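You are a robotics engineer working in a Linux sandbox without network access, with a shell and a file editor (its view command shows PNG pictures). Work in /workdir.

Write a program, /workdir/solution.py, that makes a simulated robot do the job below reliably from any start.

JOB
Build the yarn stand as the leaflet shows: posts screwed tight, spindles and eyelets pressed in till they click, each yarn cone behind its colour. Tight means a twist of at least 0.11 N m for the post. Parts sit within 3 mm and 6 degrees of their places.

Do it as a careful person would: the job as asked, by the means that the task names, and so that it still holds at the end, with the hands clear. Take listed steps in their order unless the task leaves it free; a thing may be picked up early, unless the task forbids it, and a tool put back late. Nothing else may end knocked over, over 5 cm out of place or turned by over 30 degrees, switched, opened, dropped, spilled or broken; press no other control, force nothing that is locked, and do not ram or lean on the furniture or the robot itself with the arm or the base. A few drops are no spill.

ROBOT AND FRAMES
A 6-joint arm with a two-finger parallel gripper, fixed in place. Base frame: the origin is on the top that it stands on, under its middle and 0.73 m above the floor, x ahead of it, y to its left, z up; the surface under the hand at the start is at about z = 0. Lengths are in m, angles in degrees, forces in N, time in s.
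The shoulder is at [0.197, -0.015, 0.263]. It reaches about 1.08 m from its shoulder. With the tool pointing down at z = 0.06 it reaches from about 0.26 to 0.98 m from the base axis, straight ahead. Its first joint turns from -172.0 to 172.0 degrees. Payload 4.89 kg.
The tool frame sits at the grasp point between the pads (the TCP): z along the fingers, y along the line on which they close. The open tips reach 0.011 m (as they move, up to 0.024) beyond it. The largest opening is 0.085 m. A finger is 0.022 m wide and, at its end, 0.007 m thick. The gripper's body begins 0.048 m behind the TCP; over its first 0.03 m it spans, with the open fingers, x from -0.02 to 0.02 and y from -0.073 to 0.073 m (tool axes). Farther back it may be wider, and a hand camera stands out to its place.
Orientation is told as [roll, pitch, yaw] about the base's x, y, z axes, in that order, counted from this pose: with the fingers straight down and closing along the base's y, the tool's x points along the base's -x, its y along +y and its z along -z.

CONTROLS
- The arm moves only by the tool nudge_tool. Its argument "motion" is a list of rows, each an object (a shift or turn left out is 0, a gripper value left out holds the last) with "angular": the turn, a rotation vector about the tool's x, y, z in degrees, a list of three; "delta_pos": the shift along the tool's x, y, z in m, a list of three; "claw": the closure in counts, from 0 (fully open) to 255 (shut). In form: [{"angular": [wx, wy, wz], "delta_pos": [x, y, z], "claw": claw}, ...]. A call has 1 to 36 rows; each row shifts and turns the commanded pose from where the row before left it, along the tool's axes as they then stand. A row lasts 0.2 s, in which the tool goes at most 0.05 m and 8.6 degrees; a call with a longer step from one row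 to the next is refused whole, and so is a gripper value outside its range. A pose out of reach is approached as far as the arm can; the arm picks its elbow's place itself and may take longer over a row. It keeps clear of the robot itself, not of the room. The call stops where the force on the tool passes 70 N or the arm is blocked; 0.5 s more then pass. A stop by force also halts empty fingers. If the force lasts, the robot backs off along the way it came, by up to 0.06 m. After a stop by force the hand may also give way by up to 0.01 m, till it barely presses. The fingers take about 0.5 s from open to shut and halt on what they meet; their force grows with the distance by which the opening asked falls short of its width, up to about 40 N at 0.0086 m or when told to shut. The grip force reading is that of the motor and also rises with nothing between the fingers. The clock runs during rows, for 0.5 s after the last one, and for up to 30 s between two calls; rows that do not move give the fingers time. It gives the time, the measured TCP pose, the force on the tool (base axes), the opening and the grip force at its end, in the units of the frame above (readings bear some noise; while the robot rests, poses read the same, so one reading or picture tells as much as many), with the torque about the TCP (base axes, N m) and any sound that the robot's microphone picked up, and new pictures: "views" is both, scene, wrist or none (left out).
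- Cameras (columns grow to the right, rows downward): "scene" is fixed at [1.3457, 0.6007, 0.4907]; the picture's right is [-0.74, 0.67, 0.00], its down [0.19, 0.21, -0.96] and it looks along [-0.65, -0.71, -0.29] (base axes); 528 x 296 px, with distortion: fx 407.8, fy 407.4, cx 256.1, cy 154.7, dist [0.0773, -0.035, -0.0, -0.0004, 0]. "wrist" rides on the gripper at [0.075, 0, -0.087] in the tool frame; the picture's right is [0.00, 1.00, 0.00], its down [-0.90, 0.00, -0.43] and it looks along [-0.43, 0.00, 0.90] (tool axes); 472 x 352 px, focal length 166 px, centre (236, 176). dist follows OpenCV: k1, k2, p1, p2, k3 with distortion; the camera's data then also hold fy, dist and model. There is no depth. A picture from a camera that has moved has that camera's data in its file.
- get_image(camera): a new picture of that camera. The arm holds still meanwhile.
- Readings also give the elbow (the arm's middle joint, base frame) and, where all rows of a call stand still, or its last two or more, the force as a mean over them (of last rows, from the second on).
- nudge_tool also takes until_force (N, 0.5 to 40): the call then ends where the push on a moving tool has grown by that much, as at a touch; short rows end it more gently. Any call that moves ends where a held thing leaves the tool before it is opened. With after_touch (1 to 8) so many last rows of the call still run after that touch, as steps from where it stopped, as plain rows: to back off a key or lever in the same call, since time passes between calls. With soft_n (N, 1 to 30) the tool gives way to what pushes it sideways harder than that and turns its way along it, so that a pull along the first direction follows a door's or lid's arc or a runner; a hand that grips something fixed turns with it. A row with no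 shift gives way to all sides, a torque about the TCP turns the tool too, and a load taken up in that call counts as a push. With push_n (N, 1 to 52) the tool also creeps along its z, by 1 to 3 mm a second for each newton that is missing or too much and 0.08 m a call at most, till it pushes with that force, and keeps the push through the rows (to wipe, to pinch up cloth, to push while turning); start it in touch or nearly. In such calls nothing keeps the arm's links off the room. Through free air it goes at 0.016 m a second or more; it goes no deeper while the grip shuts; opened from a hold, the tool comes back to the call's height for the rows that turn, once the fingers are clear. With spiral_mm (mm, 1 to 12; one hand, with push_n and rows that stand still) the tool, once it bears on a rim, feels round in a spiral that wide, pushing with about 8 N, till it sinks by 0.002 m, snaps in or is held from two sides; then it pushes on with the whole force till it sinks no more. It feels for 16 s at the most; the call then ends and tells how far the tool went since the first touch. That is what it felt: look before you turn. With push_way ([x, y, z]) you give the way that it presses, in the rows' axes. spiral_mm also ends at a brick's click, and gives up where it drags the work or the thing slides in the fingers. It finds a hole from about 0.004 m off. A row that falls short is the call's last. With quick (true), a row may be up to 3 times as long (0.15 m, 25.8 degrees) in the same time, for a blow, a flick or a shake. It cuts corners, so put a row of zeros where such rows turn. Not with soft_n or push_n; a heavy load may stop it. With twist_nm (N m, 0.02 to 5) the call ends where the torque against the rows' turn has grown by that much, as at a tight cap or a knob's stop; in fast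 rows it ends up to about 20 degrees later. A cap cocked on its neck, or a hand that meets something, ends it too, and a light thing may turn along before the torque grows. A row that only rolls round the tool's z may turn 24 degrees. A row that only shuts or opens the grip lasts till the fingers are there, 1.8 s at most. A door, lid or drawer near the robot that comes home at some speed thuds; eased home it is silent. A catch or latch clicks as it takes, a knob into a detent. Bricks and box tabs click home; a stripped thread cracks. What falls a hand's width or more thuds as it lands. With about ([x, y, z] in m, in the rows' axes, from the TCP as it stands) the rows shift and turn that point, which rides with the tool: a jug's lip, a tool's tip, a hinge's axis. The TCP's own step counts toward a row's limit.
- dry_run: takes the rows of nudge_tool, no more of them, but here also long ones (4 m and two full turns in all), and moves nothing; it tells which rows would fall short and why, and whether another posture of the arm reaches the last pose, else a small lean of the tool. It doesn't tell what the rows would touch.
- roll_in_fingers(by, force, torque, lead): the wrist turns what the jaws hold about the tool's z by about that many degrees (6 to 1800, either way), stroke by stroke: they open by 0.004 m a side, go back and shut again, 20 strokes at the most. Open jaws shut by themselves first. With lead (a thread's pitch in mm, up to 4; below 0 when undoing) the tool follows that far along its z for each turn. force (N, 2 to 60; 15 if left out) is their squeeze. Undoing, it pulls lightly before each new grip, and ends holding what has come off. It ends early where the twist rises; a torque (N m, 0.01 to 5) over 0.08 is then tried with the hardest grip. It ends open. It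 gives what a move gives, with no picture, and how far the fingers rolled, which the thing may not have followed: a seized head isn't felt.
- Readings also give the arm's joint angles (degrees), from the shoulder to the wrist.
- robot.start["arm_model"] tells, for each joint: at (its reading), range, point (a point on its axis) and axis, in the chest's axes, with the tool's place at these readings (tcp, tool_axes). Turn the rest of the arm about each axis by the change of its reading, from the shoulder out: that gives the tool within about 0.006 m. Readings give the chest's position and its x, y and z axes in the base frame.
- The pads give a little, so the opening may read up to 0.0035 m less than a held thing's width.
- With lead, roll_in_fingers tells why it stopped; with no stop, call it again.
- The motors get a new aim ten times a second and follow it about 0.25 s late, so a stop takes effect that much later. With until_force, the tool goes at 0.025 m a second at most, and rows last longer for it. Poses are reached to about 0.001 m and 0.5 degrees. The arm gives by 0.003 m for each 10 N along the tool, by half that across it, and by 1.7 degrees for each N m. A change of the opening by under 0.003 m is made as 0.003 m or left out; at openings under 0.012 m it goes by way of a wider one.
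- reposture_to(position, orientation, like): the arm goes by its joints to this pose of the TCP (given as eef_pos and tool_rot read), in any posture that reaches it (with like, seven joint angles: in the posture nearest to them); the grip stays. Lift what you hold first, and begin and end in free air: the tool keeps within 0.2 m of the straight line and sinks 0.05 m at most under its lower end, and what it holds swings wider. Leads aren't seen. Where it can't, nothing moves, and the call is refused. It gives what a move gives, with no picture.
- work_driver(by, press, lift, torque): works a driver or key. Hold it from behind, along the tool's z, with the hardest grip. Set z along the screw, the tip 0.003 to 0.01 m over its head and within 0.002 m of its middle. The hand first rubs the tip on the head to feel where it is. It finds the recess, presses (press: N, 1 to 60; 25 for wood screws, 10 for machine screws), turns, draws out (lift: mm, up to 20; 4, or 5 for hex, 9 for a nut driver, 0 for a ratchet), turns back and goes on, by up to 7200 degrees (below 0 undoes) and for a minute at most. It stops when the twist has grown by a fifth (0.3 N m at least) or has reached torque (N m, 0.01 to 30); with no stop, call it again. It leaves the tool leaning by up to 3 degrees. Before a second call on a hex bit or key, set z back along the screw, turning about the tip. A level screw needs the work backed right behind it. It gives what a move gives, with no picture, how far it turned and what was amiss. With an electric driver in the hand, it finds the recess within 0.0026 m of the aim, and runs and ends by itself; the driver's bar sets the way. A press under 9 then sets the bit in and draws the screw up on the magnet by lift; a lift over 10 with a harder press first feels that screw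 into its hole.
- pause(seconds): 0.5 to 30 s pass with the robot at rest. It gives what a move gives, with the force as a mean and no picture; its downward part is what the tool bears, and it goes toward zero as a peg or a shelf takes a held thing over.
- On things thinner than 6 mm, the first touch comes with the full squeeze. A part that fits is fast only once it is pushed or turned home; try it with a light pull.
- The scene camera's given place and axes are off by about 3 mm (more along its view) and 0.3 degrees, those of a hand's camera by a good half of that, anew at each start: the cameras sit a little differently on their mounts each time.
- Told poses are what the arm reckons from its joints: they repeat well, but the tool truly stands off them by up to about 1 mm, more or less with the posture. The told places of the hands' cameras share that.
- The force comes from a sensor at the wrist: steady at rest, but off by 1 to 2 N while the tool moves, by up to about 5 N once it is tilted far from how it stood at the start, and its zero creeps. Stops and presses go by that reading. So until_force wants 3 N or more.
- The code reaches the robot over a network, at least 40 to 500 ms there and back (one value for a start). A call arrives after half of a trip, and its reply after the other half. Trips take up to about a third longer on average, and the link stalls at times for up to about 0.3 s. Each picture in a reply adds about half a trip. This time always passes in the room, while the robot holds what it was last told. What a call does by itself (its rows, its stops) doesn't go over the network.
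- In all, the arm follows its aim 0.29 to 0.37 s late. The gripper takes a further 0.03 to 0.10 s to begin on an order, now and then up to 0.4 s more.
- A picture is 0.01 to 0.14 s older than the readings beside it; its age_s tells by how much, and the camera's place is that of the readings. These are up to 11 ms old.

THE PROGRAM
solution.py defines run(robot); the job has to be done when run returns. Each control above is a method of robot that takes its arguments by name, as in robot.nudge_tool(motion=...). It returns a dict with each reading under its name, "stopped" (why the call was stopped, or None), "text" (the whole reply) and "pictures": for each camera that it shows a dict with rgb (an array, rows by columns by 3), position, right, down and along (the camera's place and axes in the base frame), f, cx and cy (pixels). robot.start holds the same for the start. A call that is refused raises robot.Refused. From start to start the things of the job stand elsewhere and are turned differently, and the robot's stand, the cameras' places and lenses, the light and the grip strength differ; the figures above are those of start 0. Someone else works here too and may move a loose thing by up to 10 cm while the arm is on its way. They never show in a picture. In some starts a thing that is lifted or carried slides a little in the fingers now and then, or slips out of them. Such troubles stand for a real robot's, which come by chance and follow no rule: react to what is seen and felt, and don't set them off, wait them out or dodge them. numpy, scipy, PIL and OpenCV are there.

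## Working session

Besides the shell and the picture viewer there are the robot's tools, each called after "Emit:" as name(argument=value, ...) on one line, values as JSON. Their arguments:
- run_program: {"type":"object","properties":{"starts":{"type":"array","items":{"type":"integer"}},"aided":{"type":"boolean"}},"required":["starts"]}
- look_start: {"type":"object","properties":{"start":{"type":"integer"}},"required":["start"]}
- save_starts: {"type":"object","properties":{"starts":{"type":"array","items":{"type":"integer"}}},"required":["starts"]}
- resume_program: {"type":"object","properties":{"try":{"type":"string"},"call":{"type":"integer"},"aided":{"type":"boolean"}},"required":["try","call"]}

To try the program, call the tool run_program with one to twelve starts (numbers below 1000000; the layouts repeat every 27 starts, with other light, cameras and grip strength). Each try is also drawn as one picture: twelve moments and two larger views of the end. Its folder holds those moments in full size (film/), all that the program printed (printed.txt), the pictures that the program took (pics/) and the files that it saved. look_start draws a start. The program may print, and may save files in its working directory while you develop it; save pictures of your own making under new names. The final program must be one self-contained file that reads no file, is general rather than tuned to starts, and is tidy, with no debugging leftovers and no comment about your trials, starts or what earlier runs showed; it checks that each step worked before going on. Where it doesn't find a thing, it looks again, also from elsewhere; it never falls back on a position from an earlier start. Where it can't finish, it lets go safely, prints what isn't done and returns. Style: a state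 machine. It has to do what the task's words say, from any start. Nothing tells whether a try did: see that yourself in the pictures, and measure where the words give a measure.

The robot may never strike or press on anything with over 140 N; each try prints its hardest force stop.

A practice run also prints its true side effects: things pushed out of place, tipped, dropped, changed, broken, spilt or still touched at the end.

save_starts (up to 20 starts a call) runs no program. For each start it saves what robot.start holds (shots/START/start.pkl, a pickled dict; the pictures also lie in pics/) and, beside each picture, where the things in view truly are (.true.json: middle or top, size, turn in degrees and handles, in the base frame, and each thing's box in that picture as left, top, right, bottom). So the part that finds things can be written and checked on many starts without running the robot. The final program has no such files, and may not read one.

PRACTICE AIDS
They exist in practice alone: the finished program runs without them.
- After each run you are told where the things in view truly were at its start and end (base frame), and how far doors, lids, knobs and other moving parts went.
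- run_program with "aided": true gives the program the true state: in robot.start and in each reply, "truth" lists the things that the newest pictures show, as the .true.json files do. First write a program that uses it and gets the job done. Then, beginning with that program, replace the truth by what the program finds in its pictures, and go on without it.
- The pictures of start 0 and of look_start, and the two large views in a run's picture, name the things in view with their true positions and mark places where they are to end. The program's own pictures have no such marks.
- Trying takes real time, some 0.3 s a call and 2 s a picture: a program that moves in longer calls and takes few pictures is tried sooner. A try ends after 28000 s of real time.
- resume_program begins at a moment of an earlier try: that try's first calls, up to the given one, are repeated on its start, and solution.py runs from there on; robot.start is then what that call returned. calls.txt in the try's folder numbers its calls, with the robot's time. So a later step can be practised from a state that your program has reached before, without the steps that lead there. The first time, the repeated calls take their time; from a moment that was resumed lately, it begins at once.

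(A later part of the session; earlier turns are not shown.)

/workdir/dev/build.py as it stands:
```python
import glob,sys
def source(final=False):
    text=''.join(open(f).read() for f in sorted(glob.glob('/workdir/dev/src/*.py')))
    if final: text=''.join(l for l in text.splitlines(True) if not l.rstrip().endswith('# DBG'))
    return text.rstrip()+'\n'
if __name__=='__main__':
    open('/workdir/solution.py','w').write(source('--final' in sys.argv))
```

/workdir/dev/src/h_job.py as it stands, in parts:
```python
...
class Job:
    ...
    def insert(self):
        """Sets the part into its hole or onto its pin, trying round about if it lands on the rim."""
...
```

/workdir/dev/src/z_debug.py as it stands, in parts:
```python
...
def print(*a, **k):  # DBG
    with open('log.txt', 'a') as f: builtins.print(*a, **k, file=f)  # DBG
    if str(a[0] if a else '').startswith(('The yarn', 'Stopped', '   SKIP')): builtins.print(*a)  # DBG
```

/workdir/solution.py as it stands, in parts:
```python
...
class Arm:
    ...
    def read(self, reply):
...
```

```bash
cd /workdir && cat dev/src/f_plan.py
```

```text
# ---------------------------------------------------------------- keeping clear

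TRAVEL_FLOOR = 0.125        # nothing that travels hangs lower, so it clears all but the posts
ROOMY = 0.04                # more room than this is no better
FREE = 0.032                # room enough to travel at speed
CLOSEST = 0.003             # less room than this is too little

# The robot's own plate, mast and column.
ROBOT = [(Box(low, high), Pose()) for low, high in (
    ((-0.14, -0.21, 0.06), (0.148, 0.135, 0.10)), ((-0.12, -0.20, 0.1), (-0.06, -0.14, 1.3)),
    ((-0.005, -0.065, 0.1), (0.125, 0.065, 0.33)))]
# The rest is told in the kit's frame: on the table, under the middle of the base as it is laid out.
WALL, WINDOW = Box((-2, -1, -1), (2, -0.348, 2)), Box((-2, -1, 0.21), (2, -0.308, 2))
LEAFLET, LEAFLET_PLACE = Box((-0.218, -0.15, 0), (0.208, 0, 0.305)), Pose((0, -0.160, 0), turn(X, 29.5))
TABLE, MAT = Box((-2, -2, -1), (2, 2, 0)), Box((-0.37, -0.152, -1), (0.37, 0.166, MAT_TOP))
TABLE_FRONT = 0.41
RACKS = [Box((u - 0.013, 0.022, -1), (u + 0.013, 0.121, RACK_TOP)) for u in (-0.245, -0.305)] + [
    Box((0.067, -0.121, -1), (0.163, -0.095, RACK_TOP)), Box((0.209, 0.102, -1), (0.362, 0.132, 0.019))]


@dataclass
class Obstacles:
    points: np.ndarray      # all over the parts
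    room: list              # shapes and poses of the wall, the window and the leaflet
    ground: list            # shapes and poses of what parts rest on
    barred: list            # tool poses at which the arm has met something


class Load:
    """What moves with the tool: the hand at some opening, and a part at its place in the hand."""

    def __init__(self, opening, shape=None, grip=None):
        fingers = finger_boxes(opening)
        self.lows, self.highs = np.array(fingers + BODY_BOXES).transpose(1, 0, 2)
        self.tips = np.concatenate([lattice(*box) for box in fingers[:4]])
        self.bulk = np.concatenate([lattice(*box, 0.025) for box in fingers[4:] + BODY_BOXES])
        self.shape, self.grip = shape, grip
        self.front = self.tips if shape is None else np.concatenate([self.tips, grip(shape.skin)])

    def lowest(self, tool):
        return min(tool(self.front)[:, 2].min(), tool(self.bulk)[:, 2].min())

    def clearance(self, tool, obstacles):
        """The least room round the arm, the hand and the part; the fingertips may be at the ground."""
        balls, radii = link_balls(tool)
        bulk = np.concatenate([balls[:28], tool(self.bulk)])
        sizes = np.r_[radii[:28], np.zeros(len(self.bulk))]
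        local = tool.local(obstacles.points)
        near = local[(np.abs(local[:, 0] - 0.02) < 0.12) & (np.abs(local[:, 1]) < 0.115) & (local[:, 2] < 0.065)]
        gaps = [ROOMY,
                box_distance(near[:, None], self.lows, self.highs).min(initial=ROOMY),
                (cdist(obstacles.points, balls[:18]) - radii[:18]).min(initial=ROOMY),
                (nearest(bulk, ROBOT + obstacles.room + obstacles.ground[:2]) - sizes).min(),
                nearest(tool(self.front), ROBOT + obstacles.room).min(),
                (nearest(balls[28:], obstacles.room + obstacles.ground[:1]) - radii[28:]).min()]
        if self.shape is not None:
            part = tool @ self.grip
            gaps += [self.shape.distance(part.local(obstacles.points)).min(initial=ROOMY),
                     (self.shape.distance(part.local(balls[6:])) - radii[6:]).min()]
        return min(gaps + [distance_between(pose, tool) - 0.015 for pose in obstacles.barred])


SIDESTEPS = [(i, j, k) for i in (-1, 0, 1) for j in (-1, 0, 1) for k in (0, 1) if i or j or k]


def way_out(tool, load, obstacles, step=0.02):
    """The shortest and roomiest steps from a pose to a place where the load may travel freely."""
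    @lru_cache(maxsize=None)
    def room_at(node):
        pose = tool.shifted(step * np.array(node))
        return load.clearance(pose, obstacles) if overreach(pose) <= overreach(tool) else -1

    least, lowest = min(room_at((0, 0, 0)) - 0.002, 0.012), load.lowest(tool)
    queue, done = [(0, 0, [(0, 0, 0)])], set()
    while queue and len(done) < 400:
        _, cost, way = heapq.heappop(queue)
        here = way[-1]
        if room_at(here) > FREE and lowest + step * here[2] > TRAVEL_FLOOR:
            return [tool.shifted(step * np.array(node)) for node in way]
        if here in done:
            continue
        done.add(here)
        for sidestep in SIDESTEPS:
            node = tuple(a + b for a, b in zip(here, sidestep))
            if node not in done and room_at(node) > least:
                lack = max(FREE - room_at(node), 0)
                further = cost + step * np.linalg.norm(sidestep) + 20 * lack ** 2 + 0.3 * lack
                left = max(TRAVEL_FLOOR - lowest - step * node[2], 0) + lack
                heapq.heappush(queue, (further + 1.5 * left, further, way + [node]))
    return [tool]


def way_across(a, b, load, obstacles):
    """Waypoints from one free pose to another, over or round whatever is in between."""
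    def tightest(waypoints):
        poses = [pose for p, q in zip(waypoints, waypoints[1:]) for pose in between(p, q, 0.015, 6)]
        return min(((load.clearance(pose, obstacles), pose) for pose in poses), key=lambda t: t[0])

    options = []
    for height in (0, 0.17, 0.215, 0.26, 0.31):
        left, right = (within_reach(p.shifted(max(height - load.lowest(p), 0) * Z)) for p in (a, b))
        way = [a, left, right, b]
        room, pose = tightest(way)
        if room < FREE - 0.005 and height > 0.2:
            way.insert(2, way_out(pose, load, obstacles)[-1])
            room = tightest(way)[0]
        options.append((room, way))
        if room > FREE - 0.005:
            break
    return max(options, key=lambda option: option[0])


def plan_route(start, goal, load, obstacles):
    """Poses, one for each row, from the start to the goal; None if there is no safe way."""
    at_start, at_goal = load.clearance(start, obstacles), load.clearance(goal, obstacles)
    if at_goal < -0.003:
        print('   goal in collision %.3f' % at_goal)  # DBG
        return None
    least = min(at_start - 0.002, at_goal - 0.002, 0.012)
    if distance_between(start, goal) < 0.045:
        direct = between(start, goal, 0.02)
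        if min(load.clearance(pose, obstacles) for pose in direct) > least:
            return direct
    out, into = way_out(start, load, obstacles), way_out(goal, load, obstacles)[::-1]
    room, waypoints = way_across(out[-1], into[0], load, obstacles)
    route = straightened(out)[1:]
    for a, b in zip(waypoints, waypoints[1:]):
        if distance_between(a, b) > 0.001:
            route += route[-1:] + between(a, b)
    print('   route %d+%d rows of %d, room %.3f ends %.3f' % (len(out), len(into), len(route), room, least))  # DBG
    return route + straightened(into) if room > least else None


def straightened(steps):
    """The same way in fewer rows: two like steps become one, though not near its ends."""
    kept, skipped = steps[:1], True
    for before, here, after in zip(steps, steps[1:], steps[2:-1]):
        skipped = not skipped and np.allclose(before.p + after.p, 2 * here.p) and \
            np.linalg.norm(after.p - before.p) < 0.045
        kept += [] if skipped else [here]
    return kept + steps[max(len(steps) - 2, 1):]


# ---------------------------------------------------------------- how each part is handled

@dataclass(frozen=True)
class Handling:
    tips: float         # height of the fingertips in the part's own frame when it is taken standing
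    width: float        # the opening when it is held so
    squeeze: float      # how much less than its width is asked for
    seat: float         # height of its origin over the base's top when it is built in
    entry: float        # height over the seat at which it would land on the rim
    inside: float       # height over the seat below which it has surely entered
    pinches: tuple      # heights in its own frame at which it may be taken when it has fallen
    lying: float        # the angle of its axis to the upright when it lies on its side
    standing: tuple     # the angles from which it comes to stand when it is let go


HANDLING = {
    POST: Handling(0.115, 0.020, 1, -0.009, 0.009, 0.0070, (0.085, 0.11, 0.06), 90, ()),
    SPINDLE: Handling(0.048, 0.012, 1, -0.012, 0.012, 0.0085, (0.055, 0.07, 0.04), 90, ()),
    HOLDER: Handling(0.018, 0.023, 0.008, 0, 0.082, 0.070, (0.026, 0.008), 112, (0, 15, 30)),
    CONE: Handling(0.0545, 0.0405, 0.0055, 0.0085, 0.0735, 0.060, (0.055, 0.045), 96.5, (0, 10)),
    BAR: Handling(-0.0115, 0.030, 1, 0.154, 0.018, 0.006, (), 0, ()),
    EYELET: Handling(0.0106, 0.022, 1, 0.1452, 0.0088, 0.0066, (0.016, 0.013), 90, (0, 6)),
}
BAR_HOLDS = [(along, higher) for along in (0, 0.02, -0.02, 0.05, -0.05) for higher in (0, 0.003)]
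HOPELESS = -0.05            # the merit of a pose that is not worth trying
STEEPEST = 64               # the tool's greatest lean


@dataclass
class Grasp:
    part: Pose          # the part, its y along the line on which the fingers close
    tool: Pose          # in the part's frame
    width: float        # the opening when it is held
    opening: float      # on the way in
    value: float = 0.0

    @property
    def pose(self):
        return self.part @ self.tool

    @property
    def can_stand(self):
        """Tells whether the part can be brought upright in this grasp."""
        return angle(self.tool.axis, -Z) < STEEPEST

    @property
    def pinch(self):
        """The height in the part's frame about which it would swing in the fingers."""
        return self.tool((0, 0, tip_reach(self.width) - 0.008))[2]


def spins(shape):
    """The turns about its own axis that leave a part as it was."""
    return [Pose(R=turn(Z, a)) for a in range(0, 360, 180 if shape is BAR else 10)]


def room_for(tool, load, obstacles):
    """The least room round a tool pose and along its way back."""
    room = load.clearance(tool, obstacles)
    if room > 0:
        room = min(room, *(load.clearance(tool.shifted(d), obstacles) for d in (0.02 * Z, -0.06 * tool.axis)))
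    return room


def merit(tool, load, obstacles, roll):
    """How good a tool pose is, mainly as the room that it has."""
    if not (reachable(tool) and reachable(tool.shifted(0.02 * Z)) and angle(tool.axis, -Z) < STEEPEST):
        return -1.0
    room, (_, last, span) = room_for(tool, load, obstacles), posture(tool)
    return (min(room, 0.02) + 0.1 * room + 10 * min(room - CLOSEST, 0)
            - 0.2 * max(span - 0.785, 0) - 1.5e-5 * abs(last - roll))


def backed_off(tool, opening, shape, part, gap):
    """The tool drawn back along its axis till the fingertips are that far from a part."""
    points = tool.local(part(shape.skin))
    depth = points[np.abs(points[:, 0]) < 0.03 + gap, 2].min(initial=tip_reach(opening))
    return tool.shifted(-(tip_reach(opening) + gap - depth) * tool.axis)


def standing_holds(shape):
    """Costs, tool poses in the part's frame and widths of the ways to hold a part that stands."""
    how = HANDLING[shape]
    for tilt in [0] + [size * sign for size in (7, 14, 18, 21, 22, 24, 28, 35) for sign in (1, -1)]:
        R = turn(Y, tilt) @ DOWN
        for along, higher in BAR_HOLDS if shape is BAR else BAR_HOLDS[:1]:
            touch = np.array([0, 0, tip_reach(how.width)])
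            tips = np.array([along, 0, how.tips + higher])
            if shape in (BAR, EYELET):
                # So low a part is taken near the lower corner of the pads.
                touch[0] = np.clip(-tilt / 2500, -0.007, 0.007)
                tips[2] += (0.011 - abs(touch[0])) * abs(R[2, 0])
            yield 0.0003 * abs(tilt) + 0.06 * abs(along) + higher, Pose(tips - R @ touch, R), how.width


def fallen_holds(shape):
    """The same for a part that has fallen. The less the tool is tilted to it, the sooner it stands."""
    pad = lattice((-0.011, 0, -0.06), (0.011, 0, 0), 0.001)
    for rank, pinch in enumerate(HANDLING[shape].pinches):
        for tilt in np.outer(np.arange(38, min(HANDLING[shape].lying + STEEPEST - 2, 160), 8), (1, -1)).ravel():
            R = turn(Y, tilt) @ DOWN
            tips = Pose(pinch * Z + 0.008 * R[:, 2], R)
            x, _, h = tips(pad).T
            radii = shape.radius_at(h) * (h > 0) * (h < shape.height)
            widest = np.argmax(radii ** 2 - x ** 2)
            if abs(x[widest]) < 0.002 and (abs(tilt) > 80 or h.min() > 0.002):
                width = 2 * radii[widest]
                cost = 0.0001 * (abs(tilt) - 38) + 0.016 * (abs(tilt) > STEEPEST) + 0.001 * rank
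                yield cost, tips @ Pose(-tip_reach(width) * Z), width


def plan_grasp(thing, obstacles, roll):
    """The best way to take a part; None if there is none."""
    holds = (fallen_holds if has_fallen(thing.pose) else standing_holds)(thing.shape)
    poses = [(0, thing.pose @ spin) for spin in spins(thing.shape)]
    if has_fallen(thing.pose) and angle(thing.pose.axis, Z) < 150:
        level = unit(np.cross(thing.pose.axis, Z))
        level = Pose(thing.pose.p, np.array([np.cross(level, thing.pose.axis), level, thing.pose.axis]).T)
        poses = [(abs(slant), level @ Pose(R=turn(Z, half + slant)))
                 for half in (0, 180) for slant in (0, 14, -14, 28, -28)]
    options = sorted(((cost + 0.009 - spare, tool, width, width + 2 * spare + 0.002)
                      for cost, tool, width in holds for spare in (0.009, 0.0045, 0.0025)), key=lambda o: o[0])
    grasps = []
    for cost, tool, width, opening in options:
        if sum(g.value > 0.018 - cost for g in grasps) >= 2:
            break
        load, shut = Load(opening), Load(width)
        for slant, pose in poses:
            grasp = Grasp(pose, tool, width, opening)
            tips = np.concatenate([grasp.pose(load.tips), grasp.pose(shut.tips)])
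            gaps = np.minimum(nearest(tips, obstacles.ground), tips[:, 2] - ground_height(tips, obstacles.ground))
            sunk = max(0.0014 - gaps.min(), 0)
            grasp.tool = tool.shifted(sunk * pose.R[2])
            eye, middle = grasp.pose(CAMERA_MOUNT.p), pose(grasp.pinch * Z[None])
            deep = middle[0, 2] - tips[:, 2].min() - sunk * (1 + abs(pose.axis[2]))
            seen = not any(shape.blocks(place.local(middle), place.local(eye))[0]
                           for shape, place in ROBOT + obstacles.room)
            if deep > 0.0035 and seen and (sunk < 0.002 or not slant):
                grasp.value = merit(grasp.pose, load, obstacles, roll) - cost - 0.0004 * slant
                grasps.append(grasp)
    return max((g for g in grasps if g.value > HOPELESS), key=lambda g: g.value, default=None)


def shoving_ways(thing, obstacles):
    """Level shifts along which a part could slide into the open, each with its worth, the best first."""
    skin, kit = thing.pose(thing.shape.skin), obstacles.ground[0][1]

    def room(shift):
        return min(thing.shape.distance(thing.pose.local(obstacles.points - shift)).min(),
                   nearest(skin + shift, ROBOT + obstacles.room).min(), ROOMY)

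    ways, along = [], unit(thing.pose.R[:, 0] * [1, 1, 0]) if thing.shape is BAR else X
    for heading, length in product(range(0, 360, 90 if thing.shape is BAR else 15), (0.025, 0.04, 0.07)):
        shift = turn(Z, heading) @ (length * along)
        steps = np.outer([0.25, 0.5, 0.75, 1], shift)
        climb = (ground_height(skin + steps[:, None], obstacles.ground) - skin[:, 2]).max()
        if climb < 0.004 and min(map(room, steps)) > min(room(0) - 0.002, 0.003):
            end = thing.middle + shift
            ways.append((room(shift) - 0.3 * max(np.linalg.norm((end - SHOULDER)[:2]) - 0.75, 0)
                         - 0.2 * MAT.distance(kit.local(end) * [1, 1, 0]), shift))
    return sorted(ways, key=lambda way: -way[0])


def shoves_by(shift, thing, obstacles, roll):
    """Merits, poses of the shut fingers beside a part, and their strokes, that push it by that shift."""
    skin, load = thing.pose(thing.shape.skin), Load(0)
    with_part = replace(obstacles, points=np.concatenate([obstacles.points, skin]))
    outward = np.degrees(np.arctan2(*(thing.middle - SHOULDER)[1::-1]))
    leans = [(0, 0), (0, 40), (0, 55)] + [(heading, 25) for heading in range(0, 360, 60)]
    axes = [turn(Z, outward + heading) @ turn(Y, -lean) @ -Z for heading, lean in leans]
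    lowest = skin[:, 2].max() - 0.009 if thing.shape is BAR and has_fallen(thing.pose) else 0
    way, heading = unit(shift), np.degrees(np.arctan2(shift[1], shift[0]))
    side = np.cross(Z, way)
    for aside in (0, 0.07, -0.07, 0.14, -0.14, 0.178, -0.178) if thing.shape is BAR else (0,):
        start = thing.middle + aside * side
        lane = skin[np.abs((skin - start) @ side) < 0.016]
        if not len(lane):
            continue
        start += way * (((lane - start) @ way).min() - 0.016)
        trodden = start + np.outer([0, 0.6, 1.2], shift)[:, None] + circle(0, 0.014, 8)[0]
        start[2] = max(ground_height(trodden, obstacles.ground).max() + 0.003, lane[:, 2].min(), lowest)
        overhang = lane[:, 2].max() - start[2]
        for axis, yaw in product(axes, range(0, 360, 90)) if overhang > 0.004 else ():
            # Fingers that lean back over the part start farther off.
            run_up = 0.6 * overhang * max(axis @ way / axis[2], 0)
            stroke = shift + (0.006 + 0.6 * run_up) * way
            tips = start - run_up * way + 0.011 * np.hypot(*axis[:2]) * Z
            tool = pointing(tips - tip_reach(0) * axis, heading + yaw, axis)
            value = merit(tool, load, with_part, roll)
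            if value > -0.01:
                value = min(value, *(merit(tool.shifted(t * stroke), load, obstacles, roll) for t in (0.5, 1)))
            if value > -0.01:
                yield value - 0.05 * abs(aside) - 0.02 * (1 + axis[2]), tool, stroke


def plan_shove(thing, obstacles, roll, look_ahead=True):
    """The worth, tool pose and stroke of the best shove of a part into the open; or None.

    The bar may need two: one along the side of the base, and one that swings its end out.
    """
    options = []
    for worth, shift in shoving_ways(thing, obstacles):
        shove = max(shoves_by(shift, thing, obstacles, roll), key=lambda shove: shove[0], default=None)
        if shove:
            then = look_ahead and thing.shape is BAR and plan_shove(
                replace(thing, pose=thing.pose.shifted(shift)), obstacles, roll, False)
            options.append((max(worth + shove[0], then[0] - 0.008 if then else -1), *shove[1:]))
        if len(options) > 5:
            break
    return max(options, key=lambda option: option[0], default=None)


def plan_placing(seat, shape, grip, opening, obstacles, roll):
    """The turn of a held part about its seat's axis that leaves the hand most room, or None."""
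    load, entry = Load(opening), HANDLING[shape].entry

    def value(spin):
        tool = seat @ spin @ grip.inverse()
        above = tool.shifted((entry + 0.02) * Z)
        return (merit(tool, load, obstacles, roll) - (not reachable(above))
                + min(load.clearance(above, obstacles) - 0.02, 0))

    best = max(spins(shape), key=value)
    print('   placing value %.4f' % value(best))  # DBG
    return best if value(best) > HOPELESS else None


def plan_touching(point, opening, obstacles, roll):
    """The best tool pose with the fingertips on a point."""
    load, tips = Load(opening), Pose(-tip_reach(opening) * Z)
    options = [Pose(point, turn(Z, yaw) @ DOWN) @ tips for yaw in range(0, 360, 10)]
    return max(options, key=lambda tool: merit(tool, load, obstacles, roll))


def free_spots(near, obstacles):
    """Level places in the middle of the kit's space with room round them, the best first."""
    kit = obstacles.ground[0][1]
    spots = kit(lattice((-0.36, -0.13, 0), (0.36, 0.26, 0), 0.015)[::2])
    spots[:, 2] = ground_height(spots, obstacles.ground)
    level = np.all([np.abs(ground_height(spots + side, obstacles.ground) - spots[:, 2]) < 0.001
                    for side in circle(0, 0.034, 8)[0]], axis=0) & (spots[:, 2] < MAT_TOP + 0.001)
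    room = np.minimum(cdist(spots[:, :2], obstacles.points[:, :2]).min(axis=1),
                      nearest(spots + 0.08 * Z, ROBOT + obstacles.room) - 0.04)
    reach = np.linalg.norm((spots - SHOULDER)[:, :2], axis=1)
    worth = (np.minimum(room, 0.11) - 0.1 * np.linalg.norm((spots - near)[:, :2], axis=1)
             - 0.3 * np.maximum(np.abs(reach - 0.55) - 0.12, 0))
    chosen = []
    for i in np.argsort(-worth):
        if level[i] and room[i] > 0.045 and all(np.linalg.norm(spots[i] - spot) > 0.1 for spot in chosen):
            chosen.append(spots[i])
    return chosen


def plan_setting_down(thing, grip, opening, obstacles, roll):
    """A pose on a free spot in which a held part comes to stand, or else to lie handily; or None."""
    shape, how = thing.shape, HANDLING[thing.shape]
    load, holding = Load(opening), Load(how.width)
    spots = free_spots(thing.pose.p, obstacles)[:3]
    anew = Pose(shape.middle, turn(Y, -54) @ DOWN)
    options = []
    for spot, heading, size, sign in product(spots, range(0, 360, 20), how.standing + (how.lying,), (1, -1)):
        pose = resting(shape, turn(Z, heading) @ turn(Y, sign * size), spot)
        gap = max(spot[2] + 0.0008 - holding.lowest(pose @ grip.inverse()), 0)
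        pose = pose.shifted(gap * Z)
        tool = pose @ grip.inverse()
        worth = merit(tool, load, obstacles, roll) if gap < 0.009 else HOPELESS
        if size == how.lying and worth > HOPELESS:
            next_tool = pose @ Pose(R=turn(Z, 90 - 90 * sign)) @ anew
            worth = min(worth, max(merit(next_tool @ Pose(R=turn(Z, a)), load, obstacles, roll) for a in (0, 180)))
        options.append((worth - 0.0003 * size - 0.0001 * angle(tool.axis, -Z) - 2 * gap, pose))
    worth, pose = max(options, key=lambda option: option[0], default=(HOPELESS, None))
    print('   set down worth %.4f' % worth)  # DBG
    return pose if worth > HOPELESS else None


def turning_over():
    """Tool poses, in the frame of the lying bar, that turn it over on the spot, holding it by one end.

    The first lot raise it till it hangs. The second lay it down on its other face: with its foot on the
    table it then pivots between the fingers. The foot always trails the hand, so it never digs in.
    """
    end, overshoot, length = 0.163, 0.12, 0.348
    pivot = Pose((0.005, 0, 0.006 - tip_reach(HANDLING[BAR].width)))

    def tool(along, height, tilt):
        return Pose((along, 0, height - BAR.height), turn(Y, tilt) @ DOWN) @ pivot

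    raising = [tool(end + overshoot * np.sin(a) ** 2, length * np.sin(a) + 0.01 * np.cos(a) + 0.002 * (a > 0),
                    40 - np.degrees(a)) for a in np.radians(np.arange(0, 91, 5))]
    laying = [tool(end + overshoot - (2 * end + overshoot) * np.sin(a), length * np.cos(a),
                   min(np.degrees(a) - 50, 0)) for a in np.radians(np.arange(4, 85, 4))]
    return raising, laying


RAISING, LAYING = turning_over()


def plan_laying_out(grip, opening, obstacles, roll):
    """Where on the bare table the held bar has room to be turned over; or None.

    Gives its pose as it is held, and the same with its x towards the end by which it is to be raised.
    """
    kit, load, options = obstacles.ground[0][1], Load(opening), []
    lane = lattice((-0.2, -0.025, 0), (0.305, 0.025, 0), 0.025)
    path = [RAISING[0].shifted(0.04 * (X + Z))] + RAISING[::3] + LAYING[2::3]
    for u, v, heading in product(np.arange(-0.3, 0.31, 0.05), np.arange(0.2, 0.36, 0.03), range(0, 360, 9)):
        pose = kit @ Pose((u, v, BAR.height), turn(Z, heading))
        if kit.local(pose(lane))[:, 1].max() > TABLE_FRONT or ground_height(pose(lane), obstacles.ground).max() > 0.002:
            continue
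        _, rolls, spans = np.array([posture(pose @ tool) for tool in path]).T
        spare = min(LONGEST_SPAN - spans.max(), spans.min() - SHORTEST_SPAN, 0.002 * (ROLL_LIMIT - abs(rolls).max()))
        if spare > 0 and abs(np.diff(rolls)).max() < 90:
            room = min(cdist(pose(lane), obstacles.points).min(), nearest(pose(lane), ROBOT).min(),
                       *(load.clearance(pose @ tool, obstacles) for tool in path))
            options += [(room + 0.2 * min(spare, 0.1) + merit(held @ grip.inverse(), load, obstacles, roll), held, pose)
                        for held in (pose @ spin for spin in spins(BAR)) if room > 0.01]
    worth, *poses = max(options, key=lambda option: option[0], default=(HOPELESS,))
    print('   lay out worth %.4f of %d' % (worth, len(options)))  # DBG
    return poses if worth > HOPELESS else None
```

```bash
cd /workdir && cat dev/src/g_bench.py dev/src/e_arm.py
```

```text
# ---------------------------------------------------------------- what lies where

PLAUSIBLE, LIKELY, CERTAIN = 0.42, 0.5, 0.62    # agreements
KIT = {POST: 2, SPINDLE: 4, HOLDER: 4, CONE: 4, BAR: 1, EYELET: 4}
OVERVIEWS = [(0.52, -0.15, 0.45), (0.42, -0.25, 0.48), (0.5, 0.2, 0.45), (0.7, -0.1, 0.42)]
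# Viewpoints in the base's frame: x, y, z and the hand's yaw.
TOURS = [
    [(0.2, 0.24, 0.28, -90), (0.25, 0, 0.24, -90), (0, 0.02, 0.31, -90), (-0.27, -0.12, 0.27, -90),
     (-0.25, 0.1, 0.25, -70)],
    [(-0.3, -0.05, 0.24, -20), (-0.2, 0.22, 0.26, -120), (0.1, 0.25, 0.28, -90), (0.3, 0.1, 0.24, -30)],
    [(0.25, -0.08, 0.26, 0), (0, -0.05, 0.3, -130), (-0.4, -0.15, 0.26, -140), (-0.3, 0.1, 0.3, 170)],
]


@dataclass(eq=False)
class Thing:
    shape: object
    pose: Pose                  # relative to the base once it is built in
    colour: str = ''
    quality: float = 0.0        # how surely the pictures showed it
    views: tuple = ()           # the close views of one that has fallen
    shades: tuple = ()          # in the holes of the bar
    misses: int = 0             # how often the fingers did not get round it
    built_in: bool = False

    @property
    def middle(self):
        return self.pose(self.shape.middle)

    def is_at(self, other):
        return np.linalg.norm(self.middle - other.middle) < 0.012


class Bench:
    """The room, the base and the parts, as the pictures show them."""

    def __init__(self, arm):
        self.arm, self.base, self.things, self.labels = arm, None, [], []
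        self.room, self.floor, self.barred = [], [(TABLE, Pose())], []
        self.album = []         # wide views of the table as it was at first
        self.first_base = None  # the base's pose in them
        self.examined = []      # places at which a lost part was looked for
        self.first_shades = ()  # in the holes of the bar as it was laid out

    def pose_of(self, thing):
        return self.base @ thing.pose if thing.built_in else thing.pose

    def loose(self, shape):
        return [t for t in self.things if t.shape is shape and not t.built_in]

    def bar(self):
        return next(t for t in self.things if t.shape is BAR)

    def parts(self, *but):
        return [(t.shape, self.pose_of(t)) for t in self.things if t not in but]

    def screens(self, *but):
        """All that may hide a part from the camera."""
        return self.parts(*but) + self.floor[2:] + self.room + ROBOT[:1] + [(BASE, self.base)]

    def ground(self, *but):
        """All that a part may lie on."""
        boards = [(shape, pose) for shape, pose in self.parts(*but) if shape is BAR]
        return self.floor + boards + ([(BASE, self.base)] if self.base else [])

    def obstacles(self, *but):
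        solids = self.parts(*but) + [(BASE, self.base or Pose(-Z))]
        return Obstacles(np.concatenate([pose(shape.skin) for shape, pose in solids]),
                         self.room, self.ground(*but), list(self.barred))

    # -------------------------------------------------- getting about

    def can_travel(self, goal, onward, load, but=()):
        """Tells whether there is a safe way to the goal, and on from there, that the arm can follow."""
        route = plan_route(self.arm.aim, goal, load, self.obstacles(*but))
        return route is not None and self.arm.can_follow(route + [onward])

    def travel(self, goal, load, opening=None, but=()):
        """Goes to the goal, keeping clear of everything. Tells whether it got there."""
        arm = self.arm
        route = plan_route(arm.aim, goal, load, self.obstacles(*but))
        if route is None:
            return False
        route = [arm.aim] + route
        if arm.follow(route[1:], opening):
            arm.ease_aim()
            return True
        if not arm.lost_hold:
            here = int(np.argmin([distance_between(arm.pose, pose) for pose in route]))
            self.barred.append(route[min(here + 1, len(route) - 1)])
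            arm.follow(route[max(here - 2, 0):here][::-1] or route[:1])
        return False

    def look_from(self, tool):
        """A picture from the nearest pose to that one at which the empty hand is in the clear."""
        roll = posture(tool)[1]
        tool = within_reach(tool @ Pose(R=turn(Z, np.clip(roll, -150, 150) - roll)))
        load = Load(FULL_OPENING)
        self.travel(way_out(tool, load, self.obstacles())[-1], load, FULL_OPENING)
        return self.arm.look()

    def look_at(self, place, distance, bearing=None):
        """A picture of a place from the handiest pose, if need be with the camera at a bearing from it."""
        load, obstacles, options = Load(FULL_OPENING), self.obstacles(), []
        screens = self.room + ROBOT[:1] + [(s, pose) for s, pose in self.parts() if s.height > 0.05]
        for heading in range(0, 360, 30) if bearing is None else bearing + np.array([0, -20, 20, -45, 45]):
            for lean, farther in ((22, 0), (22, 0.05), (38, 0), (38, 0.06), (22, 0.12)):
                eye = place + (distance + farther) * turn(Z, heading) @ turn(Y, lean) @ Z
                hidden = any(s.blocks(pose.local([place + 0.02 * Z]), pose.local(eye))[0] for s, pose in screens)
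                for yaw in heading + np.array([180, 90, -90]):
                    tool = pointing((0, 0, 0), yaw)
                    tool = tool.shifted(eye - tool(CAMERA_MOUNT.p))
                    room = load.clearance(tool, obstacles) if reachable(tool) else 0
                    if room > 0.008:
                        cost = (0.05 * hidden + 0.1 * farther + 0.0002 * lean + 0.004 * (yaw != heading + 180)
                                + 4e-5 * abs(posture(tool)[1] - self.arm.roll)
                                + 0.0002 * abs(0 if bearing is None else heading - bearing))
                        options.append((cost - min(room, 0.025), tool))
        if not options:
            away = unit((self.base.p - place) * [1, 1, 0])
            return self.look_from(pointing(place + distance * (Z + away), np.degrees(np.arctan2(*away[1::-1]))))
        self.travel(min(options, key=lambda o: o[0])[1], load, FULL_OPENING)
        return self.arm.look()

    def tour(self, viewpoints):
        heading = np.degrees(np.arctan2(self.base.R[1, 0], self.base.R[0, 0]))
        return [self.look_from(pointing(self.base(v[:3]), heading + v[3])) for v in viewpoints]

    # -------------------------------------------------- the base

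    def spot_base(self, view):
        """Searches a view for the base. Tells whether it is there."""
        others = [(t.shape, t.pose) for t in self.things if not t.built_in]
        found = [fit([view], BASE, pose, (0.01, 0.01, 0, 0, 0, 3), others)
                 for pose in find_boards([view], BASE, BASE_TOP, view.tool.p, 0.7)]
        pose, quality = max(found, key=lambda f: f[1], default=(None, 0))
        note(self.arm, 'spot base', view, BASE, pose, quality)  # DBG
        if quality > 0.48:
            self.base = pose
        return quality > 0.48

    def refit_base(self, view):
        """Follows small moves of the base, if the view shows it clearly. Tells whether it is about where it was."""
        pose, quality = fit([view], BASE, self.base, (0.003, 0.003, 0, 0, 0, 1), self.parts())
        note(self.arm, 'base', view, BASE, pose, quality, self.base)  # DBG
        if quality > CERTAIN:
            self.base = pose
        return quality > PLAUSIBLE

    def refit_built_in(self, thing, view):
        """Measures how a part that is built in sits within its play."""
        pose, quality = fit([view], thing.shape, self.pose_of(thing), (0.001, 0.001, 0.0003, 0.2, 0.1, 0.3),
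                            self.parts(thing))
        note(self.arm, 'built in', view, thing.shape, pose, quality, self.pose_of(thing))  # DBG
        if quality > PLAUSIBLE:
            thing.pose = self.base.inverse() @ pose

    def furnish(self):
        """Lays out the room round the base."""
        kit = Pose(self.base.p * [1, 1, 0], self.base.R)
        self.room = [(WALL, kit), (WINDOW, kit), (LEAFLET, kit @ LEAFLET_PLACE)]
        self.floor = [(box, kit) for box in [TABLE, MAT] + RACKS]

    def survey(self):
        """Finds the base and the parts, and calibrates the camera. Tells whether that worked."""
        for position in OVERVIEWS:
            overview = self.look_from(pointing(position, 0))
            if self.spot_base(overview):
                break
        else:
            return False
        self.furnish()
        self.album = [overview] + self.tour(TOURS[0])
        self.base, quality = calibrate(self.arm.camera, self.album, self.base)
        if quality < 0.55:
            return False
        self.furnish()
        for shape in KIT:
            self.search(shape, self.album)
        middle = pointing(self.base((-0.02, 0.02, 0.115)), 0)
        views = self.album + [self.look_from(middle @ Pose(R=turn(Z, roll - posture(middle)[1])))
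                              for roll in (120, 0, -120)]
        self.base, quality = calibrate(self.arm.camera, views, self.base)
        self.labels = [yarn_colour(views, self.base(joined(rectangle(
            (u - 0.026, LABEL_OFFSET - 0.008), (u + 0.026, LABEL_OFFSET + 0.008), 0, 0.004))[0]))
            for u in CONE_PLACES]
        print('survey', self.base.p, '%.2f' % quality, self.labels, Pose().step_to(self.arm.camera.error) * 1000)  # DBG
        self.first_base = self.base
        return quality > 0.55 and len(set(self.labels)) == len(CONE_PLACES)

    # -------------------------------------------------- the loose parts

    def has_room(self, thing, *but):
        """Tells whether a part could be where it seems to be, for all else that is there."""
        solids = self.parts(thing, *but) + self.room + ROBOT + [(BASE, self.base)]
        return nearest(thing.middle[None], solids)[0] > 0.4 * min(thing.shape.radius, 0.01)

    def standing(self, shape, views, centre, half):
        """Loose parts of this shape that the views show the right way up, the likeliest first."""
        screens = self.screens(*self.loose(shape))
        if shape is BAR:
            found = [fit_resting(views, BAR, pose, screens)
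                     for pose in find_boards(views, BAR, 0.018, centre, half, self.base)]
            found.sort(key=lambda f: -f[1])
        else:
            found = find_standing(views, shape, centre, half, screens)
        things = [Thing(shape, pose, colour_of(views, shape, pose), quality) for pose, quality in found]
        print('   found', shape.name, ' '.join('%.2f(%.3f %.3f)%s' % (t.quality, *t.pose.p[:2], '' if self.has_room(t, *self.loose(shape)) else 'X') for t in things[:KIT[shape] + 2]))  # DBG
        return [t for t in things if t.quality > PLAUSIBLE and self.has_room(t, *self.loose(shape))
                and BASE.distance(self.base.local(t.pose.p) * [1, 1, 0]) > 0.004]

    def search(self, shape, views):
        """Forgets the loose parts of this shape and finds them afresh."""
        found = self.standing(shape, views, self.base.p, 0.7)
        self.things = [t for t in self.things if t not in self.loose(shape)]
        self.things += found[:KIT[shape] - sum(t.shape is shape for t in self.things)]

    def refit(self, thing, view):
        """Measures a loose part in a close view. Tells whether it is about where it was."""
        view.stress_faint_edges()
        if thing.views:
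            view.leave_out(self.parts(thing))
            pose, quality = refit_fallen([*thing.views, view], thing.shape, thing.pose,
                                         self.screens(thing), self.ground(thing))
        else:
            pose, quality = fit_resting([view], thing.shape, thing.pose, self.screens(thing))
        note(self.arm, 'refit', view, thing.shape, pose, quality, thing.pose)  # DBG
        seen = quality > (0.55 if thing.shape is BAR else PLAUSIBLE)
        if seen:
            thing.pose = pose
            thing.shades += rim_shades(view, pose) if thing.shape is BAR else ()
        return seen

    def is_racked(self, thing):
        return not has_fallen(thing.pose) and ground_height(thing.pose.p, self.floor) > thing.pose.p[2] + 0.004

    def is_upturned(self, bar):
        """Tells whether the bar lies face down: from below, its holes don't look as dark as they did at first."""
        self.first_shades = self.first_shades or bar.shades
        print('   shades', np.array(bar.shades), np.array(self.first_shades))  # DBG
        if debug_upturned(self): return True  # DBG
        return bool(bar.shades) and np.mean(bar.shades) > 0.37 + 0.45 * np.mean(self.first_shades)

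    def search_near(self, thing, view):
        """Looks for a part that stands near the place where it was. Tells whether it shows there."""
        for found in self.standing(thing.shape, [view], thing.pose.p, 0.3 if thing.shape is BAR else 0.14):
            if found.colour == thing.colour and found.quality > LIKELY \
                    and not any(found.is_at(t) for t in self.loose(thing.shape) if t is not thing):
                thing.pose = found.pose
                return True
        return False

    def look_again(self, thing, view):
        """Looks round about for a part that is not just where it was. Tells whether it is near there."""
        if thing.views:
            return self.examine(thing)
        return self.search_near(thing, view) or self.search_near(thing, self.look_at(thing.pose.p, 0.27))

    def examine(self, thing, *but):
        """Looks from three sides at a part that may lie any way up. Tells whether it is there."""
        shape, middle = thing.shape, thing.middle
        heading = np.degrees(np.arctan2(thing.pose.axis[1], thing.pose.axis[0]))
        views = [self.look_at(middle, 0.15 + 0.3 * shape.height, heading + side) for side in (90, 270, 0)]
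        screens, ground, found = self.screens(thing, *but), self.ground(thing), []
        for view in views:
            view.stress_faint_edges()
            view.leave_out(self.parts(thing, *but))
        for view in views:
            leads = find_leads(view, shape, thing.colour or MATERIAL[shape], middle,
                               0.02 + 0.2 * shape.height, ground)
            found += [fit_fallen([view] + [v for v in views if v is not view], shape, lead, screens, ground)
                      for lead, _ in leads[:1]]
        pose, quality = max(found, key=lambda f: f[1], default=(thing.pose, 0))
        print('   examined', ' '.join('%.2f' % q for _, q in found), 'lean %.0f' % angle(pose.axis, Z), pose(shape.middle) * 1000)  # DBG
        for view in views: note(self.arm, 'examine', view, shape, pose, quality)  # DBG
        thing.pose, thing.quality, thing.views = pose, quality, tuple(views)
        if angle(pose.axis, Z) < 8:
            thing.pose, thing.views = Pose(thing.middle - shape.middle), ()
        return quality > LIKELY and self.has_room(thing, *but)

    def take_stock(self, shape, colour, views, earlier=()):
        """Finds the standing parts of one kind afresh, then one that has strayed; gives that one, or None."""
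        known = self.loose(shape)
        self.search(shape, views)
        new = [t for t in self.loose(shape) if not any(t.is_at(old) for old in known)]
        for thing in new:
            if thing.colour == colour and thing.quality > (0.75 if shape is BAR else CERTAIN):
                return thing
        for view, old in zip_longest(views, earlier):
            if old:
                view.compare(old, [Pose(), self.first_base @ self.base.inverse()])
            else:
                view.stress_faint_edges()
        if shape is BAR:
            found = find_leaning_bar(views, self.base.p, self.screens(*self.loose(BAR)))
            bars = self.loose(BAR) + [Thing(BAR, pose, '', quality) for pose, quality in found if quality > LIKELY]
            print('   leaning', ' '.join('%.2f' % q for _, q in found))  # DBG
            self.things = [t for t in self.things if t.shape is not BAR] + sorted(bars, key=lambda t: t.quality)[-1:]
            return None
        for pose in self.leads(shape, colour, views, new):
            stray = Thing(shape, pose, colour)
            self.examined.append(stray.middle)
            if self.examine(stray, *new):
                self.things = [t for t in self.things if t not in new] + [stray]
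                room = KIT[shape] - sum(t.shape is shape for t in self.things)
                self.things += [t for t in new if self.has_room(t)][:max(room, 0)]
                return stray
        return next(iter(new), None)

    def leads(self, shape, colour, views, unsure):
        """The likeliest poses of a part that has strayed; places that were examined before count less."""
        material = colour or MATERIAL[shape]
        leads = [(t.pose, 0.5 * t.quality) for t in unsure if t.colour == colour and 0 in RESTS[shape]]
        for view in views:
            view.leave_out(self.parts(*unsure))
        for view in views:
            leads += [(pose, score * likeness(views, material, pose(inner_points(shape))))
                      for pose, score in find_leads(view, shape, material, self.base.p, 0.6, self.ground())]
        leads = distinct(shape, [
            (pose, score / 2 ** sum(shape.distance(pose.local(place)) < 0.008 for place in self.examined))
            for pose, score in leads if self.has_room(Thing(shape, pose), *unsure)])
        print('   leads', ' '.join('%.2f(%.3f %.3f)' % (q, *p(shape.middle)[:2]) for p, q in leads[:6]))  # DBG
        return [pose for pose, score in leads[:4] if score > 0.04]

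    def prospects(self, shape, colour, first, lost):
        """Loose parts of one kind: the known ones, then those that ever wider searches bring up."""
        for search in range(0 if lost else -1, len(TOURS)):
            if search == 0:
                first = self.take_stock(shape, colour, [self.look_from(v.tool) for v in self.album], self.album)
            elif search > 0:
                first = self.take_stock(shape, colour, self.tour(TOURS[search]))
            yield from sorted((t for t in self.loose(shape) if t.colour == colour), key=lambda t: (
                t is not first, t.quality < 0.55, np.linalg.norm(t.pose.p - self.base.p)))


# ---------------------------------------------------------------- the arm

SHOULDER = np.array([0.06, 0, 0.263])
UPPER_ARM, FOREARM = 0.425, 0.392
SHORTEST_SPAN, LONGEST_SPAN = 0.15, 0.815       # from the shoulder to the forearm's end
ROLL_LIMIT = 166                                # of the last joint
GIVE = 0.0003                                   # of the arm along the tool, for each newton


def wrist_frame(tool):
    """The middle of the wrist, the axes of its first two joints, and the end of the forearm."""
    wrist = tool.p - 0.242 * tool.axis
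    x, y, _ = wrist - SHOULDER
    first = np.arctan2(y, x) - np.arcsin(min(0.134 / np.hypot(x, y), 1))
    side = np.array([-np.sin(first), np.cos(first), 0])
    out = unit(np.cross(tool.axis, side))
    return wrist, side, out, wrist - 0.1 * out - 0.127 * side


def posture(tool):
    """The first and the last joint angle, and the arm's span, at a tool pose."""
    _, side, out, end = wrist_frame(tool)
    ahead = -tool.R[:, 0]
    last = np.arctan2(np.cross(out, ahead) @ tool.axis, out @ ahead)
    return np.degrees(np.arctan2(-side[0], side[1])), np.degrees(last), np.linalg.norm(end - SHOULDER)


def link_balls(tool):
    """Centres and radii of balls that cover the arm at a tool pose, from the hand to the shoulder."""
    wrist, side, out, end = wrist_frame(tool)
    span, way = np.linalg.norm(end - SHOULDER), unit(end - SHOULDER)
    along = min((UPPER_ARM ** 2 - FOREARM ** 2 + span ** 2) / (2 * span), UPPER_ARM)
    elbow = SHOULDER + along * way + np.sqrt(UPPER_ARM ** 2 - along ** 2) * np.cross(way, side)
    links = [(tool.p - 0.135 * tool.axis, wrist, 0.040, 6), (wrist - 0.025 * tool.axis, wrist, 0.043, 2),
             (wrist, wrist - 0.125 * out, 0.043, 5), (end + 0.1 * side, end - 0.025 * side, 0.045, 5),
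             (end, elbow, 0.045, 10), (elbow - 0.02 * side, elbow + 0.15 * side, 0.07, 4),
             (elbow + 0.13 * side, SHOULDER + 0.15 * side, 0.07, 9)]
    return (np.concatenate([np.linspace(a, b, count) for a, b, _, count in links]),
            np.concatenate([[radius] * count for _, _, radius, count in links]))


def overreach(tool):
    """By how much a pose is too far from the shoulder, or too near to it."""
    span = posture(tool)[2]
    return max(span - LONGEST_SPAN, SHORTEST_SPAN - span, 0)


def reachable(tool):
    return abs(posture(tool)[1]) < ROLL_LIMIT and not overreach(tool)


def within_reach(tool):
    """The pose, moved towards or away from the robot as far as it takes to be reached."""
    outward = unit((tool.p - SHOULDER) * [1, 1, 0])
    for _ in range(80):
        span = posture(tool)[2]
        if SHORTEST_SPAN < span < LONGEST_SPAN:
            break
        tool = tool.shifted(outward * (0.005 if span <= SHORTEST_SPAN else -0.005))
    return tool


def pointing(position, yaw, axis=-Z):
    return Pose(position, swing(-Z, axis) @ turn(Z, yaw) @ DOWN)


def yaw_of(tool):
    ahead = swing(tool.axis, -Z) @ -tool.R[:, 0]
    return np.degrees(np.arctan2(ahead[1], ahead[0]))


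def between(a, b, stride=0.045, twist=8.0):
    """Poses on the way from a to b, turning the way round that the last joint allows."""
    (first_a, last_a, _), (first_b, last_b, _) = posture(a), posture(b)
    spin = wrap(first_b - first_a) - (last_b - last_a)
    spin += wrap(yaw_of(b) - yaw_of(a) - spin)
    count = int(max(np.linalg.norm(b.p - a.p) / stride,
                    (abs(spin) + 1.3 * angle(a.axis, b.axis)) / twist)) + 1
    return [pointing(a.p + t * (b.p - a.p), yaw_of(a) + t * spin, unit(a.axis + t * (b.axis - a.axis)))
            for t in np.arange(1, count + 1) / count]


def rows_through(poses):
    steps = [a.step_to(b) for a, b in zip(poses, poses[1:])]
    return [{'delta_pos': s[:3].round(6).tolist(), 'angular': np.degrees(s[3:]).round(4).tolist()}
            for s in steps]


class Arm:
    """Moves the arm, and keeps its readings and the pose that it is commanded to (the aim)."""

    def __init__(self, robot):
        self.robot, self.camera, self.clicked = robot, Camera(), False
        self.read(robot.start)
        self.aim = self.pose
        self.shots = 0  # DBG

    def read(self, reply):
        attitude = Rotation.from_euler('xyz', reply['tool_rot'], degrees=True).as_matrix()
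        self.pose = Pose(reply['eef_pos'], attitude @ DOWN)
        self.force = np.array(reply.get('mean force', reply['wrist_force']))
        self.torque = np.array(reply['ft_torque'])
        self.opening, self.roll = reply['opening'], reply['joint angles'][-1]
        self.stopped = reply['stopped']
        self.lost_hold = 'left the tool' in (self.stopped or '')
        self.clicked |= any(sound in str(reply.get('heard')) for sound in ('snap', 'click'))
        self.time, self.squeeze = reply['time'], reply['grasp_force']  # DBG
        if reply.get('heard') or (self.stopped and 'asked' not in self.stopped): print('   !', self.time, reply.get('heard'), self.stopped)  # DBG

    def look(self):
        reply = self.robot.get_image(camera='wrist')
        view = View(reply['pictures']['wrist'], self.opening, self.camera)
        self.shots += 1  # DBG
        view.number, view.truth = self.shots, reply.get('truth')  # DBG
        return view

    def follow(self, poses, opening=None, **options):
        """Runs through the poses, one row each. Tells whether it got to the end."""
        for first in range(0, len(poses), 36):
            part = poses[first:first + 36]
            rows = rows_through([self.aim] + part)
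            if opening is not None:
                rows[0]['claw'] = self.claw(opening)
            self.read(self.robot.nudge_tool(motion=rows, **options))
            if self.stopped:
                self.aim = self.pose
                return False
            self.aim = part[-1]
        return True

    def move(self, goal, stride=0.045, **options):
        return self.follow(between(self.aim, goal, stride), **options)

    def feel(self, shift, force, stride=0.005):
        """Shifts the tool until it meets that force. Tells whether it met something."""
        start = self.aim
        if self.move(start.shifted(shift), stride, until_force=force):
            return False
        if 'force on the tool changed' in self.stopped:
            way = unit(shift)
            self.aim = start.shifted(way * ((self.pose.p - start.p) @ way))
        return True

    def ease_aim(self, share=0.3):
        """In free air: draws the aim towards the measured pose, so that it can't drift away."""
        step = self.aim.step_to(self.pose)
        self.aim = self.pose if np.linalg.norm(step[:3]) > 0.004 else self.aim.stepped(share * step)

    def rest(self):
        self.read(self.robot.pause(seconds=0.5))

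    def grip(self, opening):
        self.read(self.robot.nudge_tool(motion=[{'claw': self.claw(opening)}]))

    @staticmethod
    def claw(opening):
        return int(np.clip(round(255 * (1 - opening / FULL_OPENING)), 0, 255))

    def can_follow(self, route):
        """Tells whether the arm could run through these poses, as far as its own build goes."""
        every = len(route) // 30 + 1
        poses = [self.aim] + route[every - 1:-1:every] + route[-1:]
        try:
            reply = self.robot.dry_run(motion=rows_through(poses))
        except self.robot.Refused as refusal:
            print('   dry run refused', refusal)  # DBG
            return True
        if reply.get('would fall short'): print('   dry run', reply['text'][:300])  # DBG
        return not reply.get('would fall short')
```

```bash
cd /workdir && cat > dev/lint.py <<'EOF'
import ast,sys,builtins,re,symtable
sys.path.insert(0,'dev')
from build import source
for final in (False,True):
    text=source(final)
    tree=ast.parse(text)
    top=symtable.symtable(text,'s','exec')
    glob={s.get_name() for s in top.get_symbols() if s.is_assigned() or s.is_imported() or s.is_namespace()}
    used=set()
    def walk(t):
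        for s in t.get_symbols():
            if s.is_referenced() and (s.is_global() or t is top):
                used.add(s.get_name())
                if s.get_name() not in glob and not hasattr(builtins,s.get_name()): print('UNDEFINED',final,t.get_name(),s.get_name())
            if final and t is not top and t.get_type()=='function' and s.is_local() and s.is_assigned() and not s.is_referenced() and not s.get_name().startswith('_'):
                if not any(s.get_name() in [x.get_name() for x in c.get_symbols()] for c in t.get_children()): print('unused local',t.get_name(),s.get_name())
            if final and s.is_parameter() and not s.is_referenced() and s.get_name() not in('self','.0'):
                if not any(s.get_name() in [x.get_name() for x in c.get_symbols()] for c in t.get_children()): print('unused param',t.get_name(),s.get_name())
        for c in t.get_children(): walk(c)
    walk(top)
    if final:
        print('unused globals',sorted(glob-used))
        attrs={n.attr for n in ast.walk(tree) if isinstance(n,ast.Attribute) and isinstance(n.ctx,ast.Load)}
        stored={n.attr for n in ast.walk(tree) if isinstance(n,ast.Attribute) and isinstance(n.ctx,ast.Store)}
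        print('stored, never read',sorted(stored-attrs))
        for c in ast.walk(tree):
            if isinstance(c,ast.ClassDef):
                for f in c.body:
                    if isinstance(f,ast.FunctionDef) and f.name not in attrs and not f.name.startswith('__'): print('method unused?',c.name,f.name)
        print('long lines',[(i+1,len(l)) for i,l in enumerate(text.splitlines()) if len(l)>118])
        print('lines',len(text.splitlines()))
EOF
python dev/lint.py
```

```text
unused param rectangle z
unused param rectangle spacing
unused param rectangle corner
unused param nearest points
unused param lattice spacing
unused param yarn_colour points
unused param proof shape
unused param proof pose
unused param proof others
unused param fit shape
unused param fit others
unused param lambda y
unused param lambda y
unused param colour_hint views
unused param colour_hint feet
unused param find_standing others
unused local fit_in_hand spread
unused local fit_in_hand pitches
unused local find_leads frames
unused local find_leads step
unused local fit_matt side
unused local fit_fallen ray
unused local can_follow refusal
unused local shoves_by outward
unused param plan_touching point
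unused local plan_touching tips
unused local turning_over end
unused local turning_over overshoot
unused local turning_over length
unused local turning_over tool
unused param plan_laying_out grip
unused param plan_laying_out roll
unused local plan_laying_out room
unused param loose shape
unused param parts but
unused local tour heading
unused local spot_base others
unused local survey middle
unused local examine heading
unused local examine screens
unused local take_stock known
unused local survey outer_first
unused local turn_post axis
unused local turn_post about
unused globals ['run']
stored, never read []
method unused? Job next_step
method unused? Job find
method unused? Job shove
method unused? Job take
method unused? Job set_down
method unused? Job lay_out
method unused? Job turn_over
method unused? Job carry
method unused? Job screw
method unused? Job press
method unused? Job tamp
method unused? Job check
method unused? Job retry
method unused? Job finish
long lines [(848, 121), (1572, 120), (1579, 120)]
lines 2562
```

```bash
cd /workdir && rm -rf dev/src_021 && cp -r dev/src dev/src_021 && python dev/build.py && python -c "import ast;ast.parse(open('solution.py').read())"
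```

```text
(no output)
```

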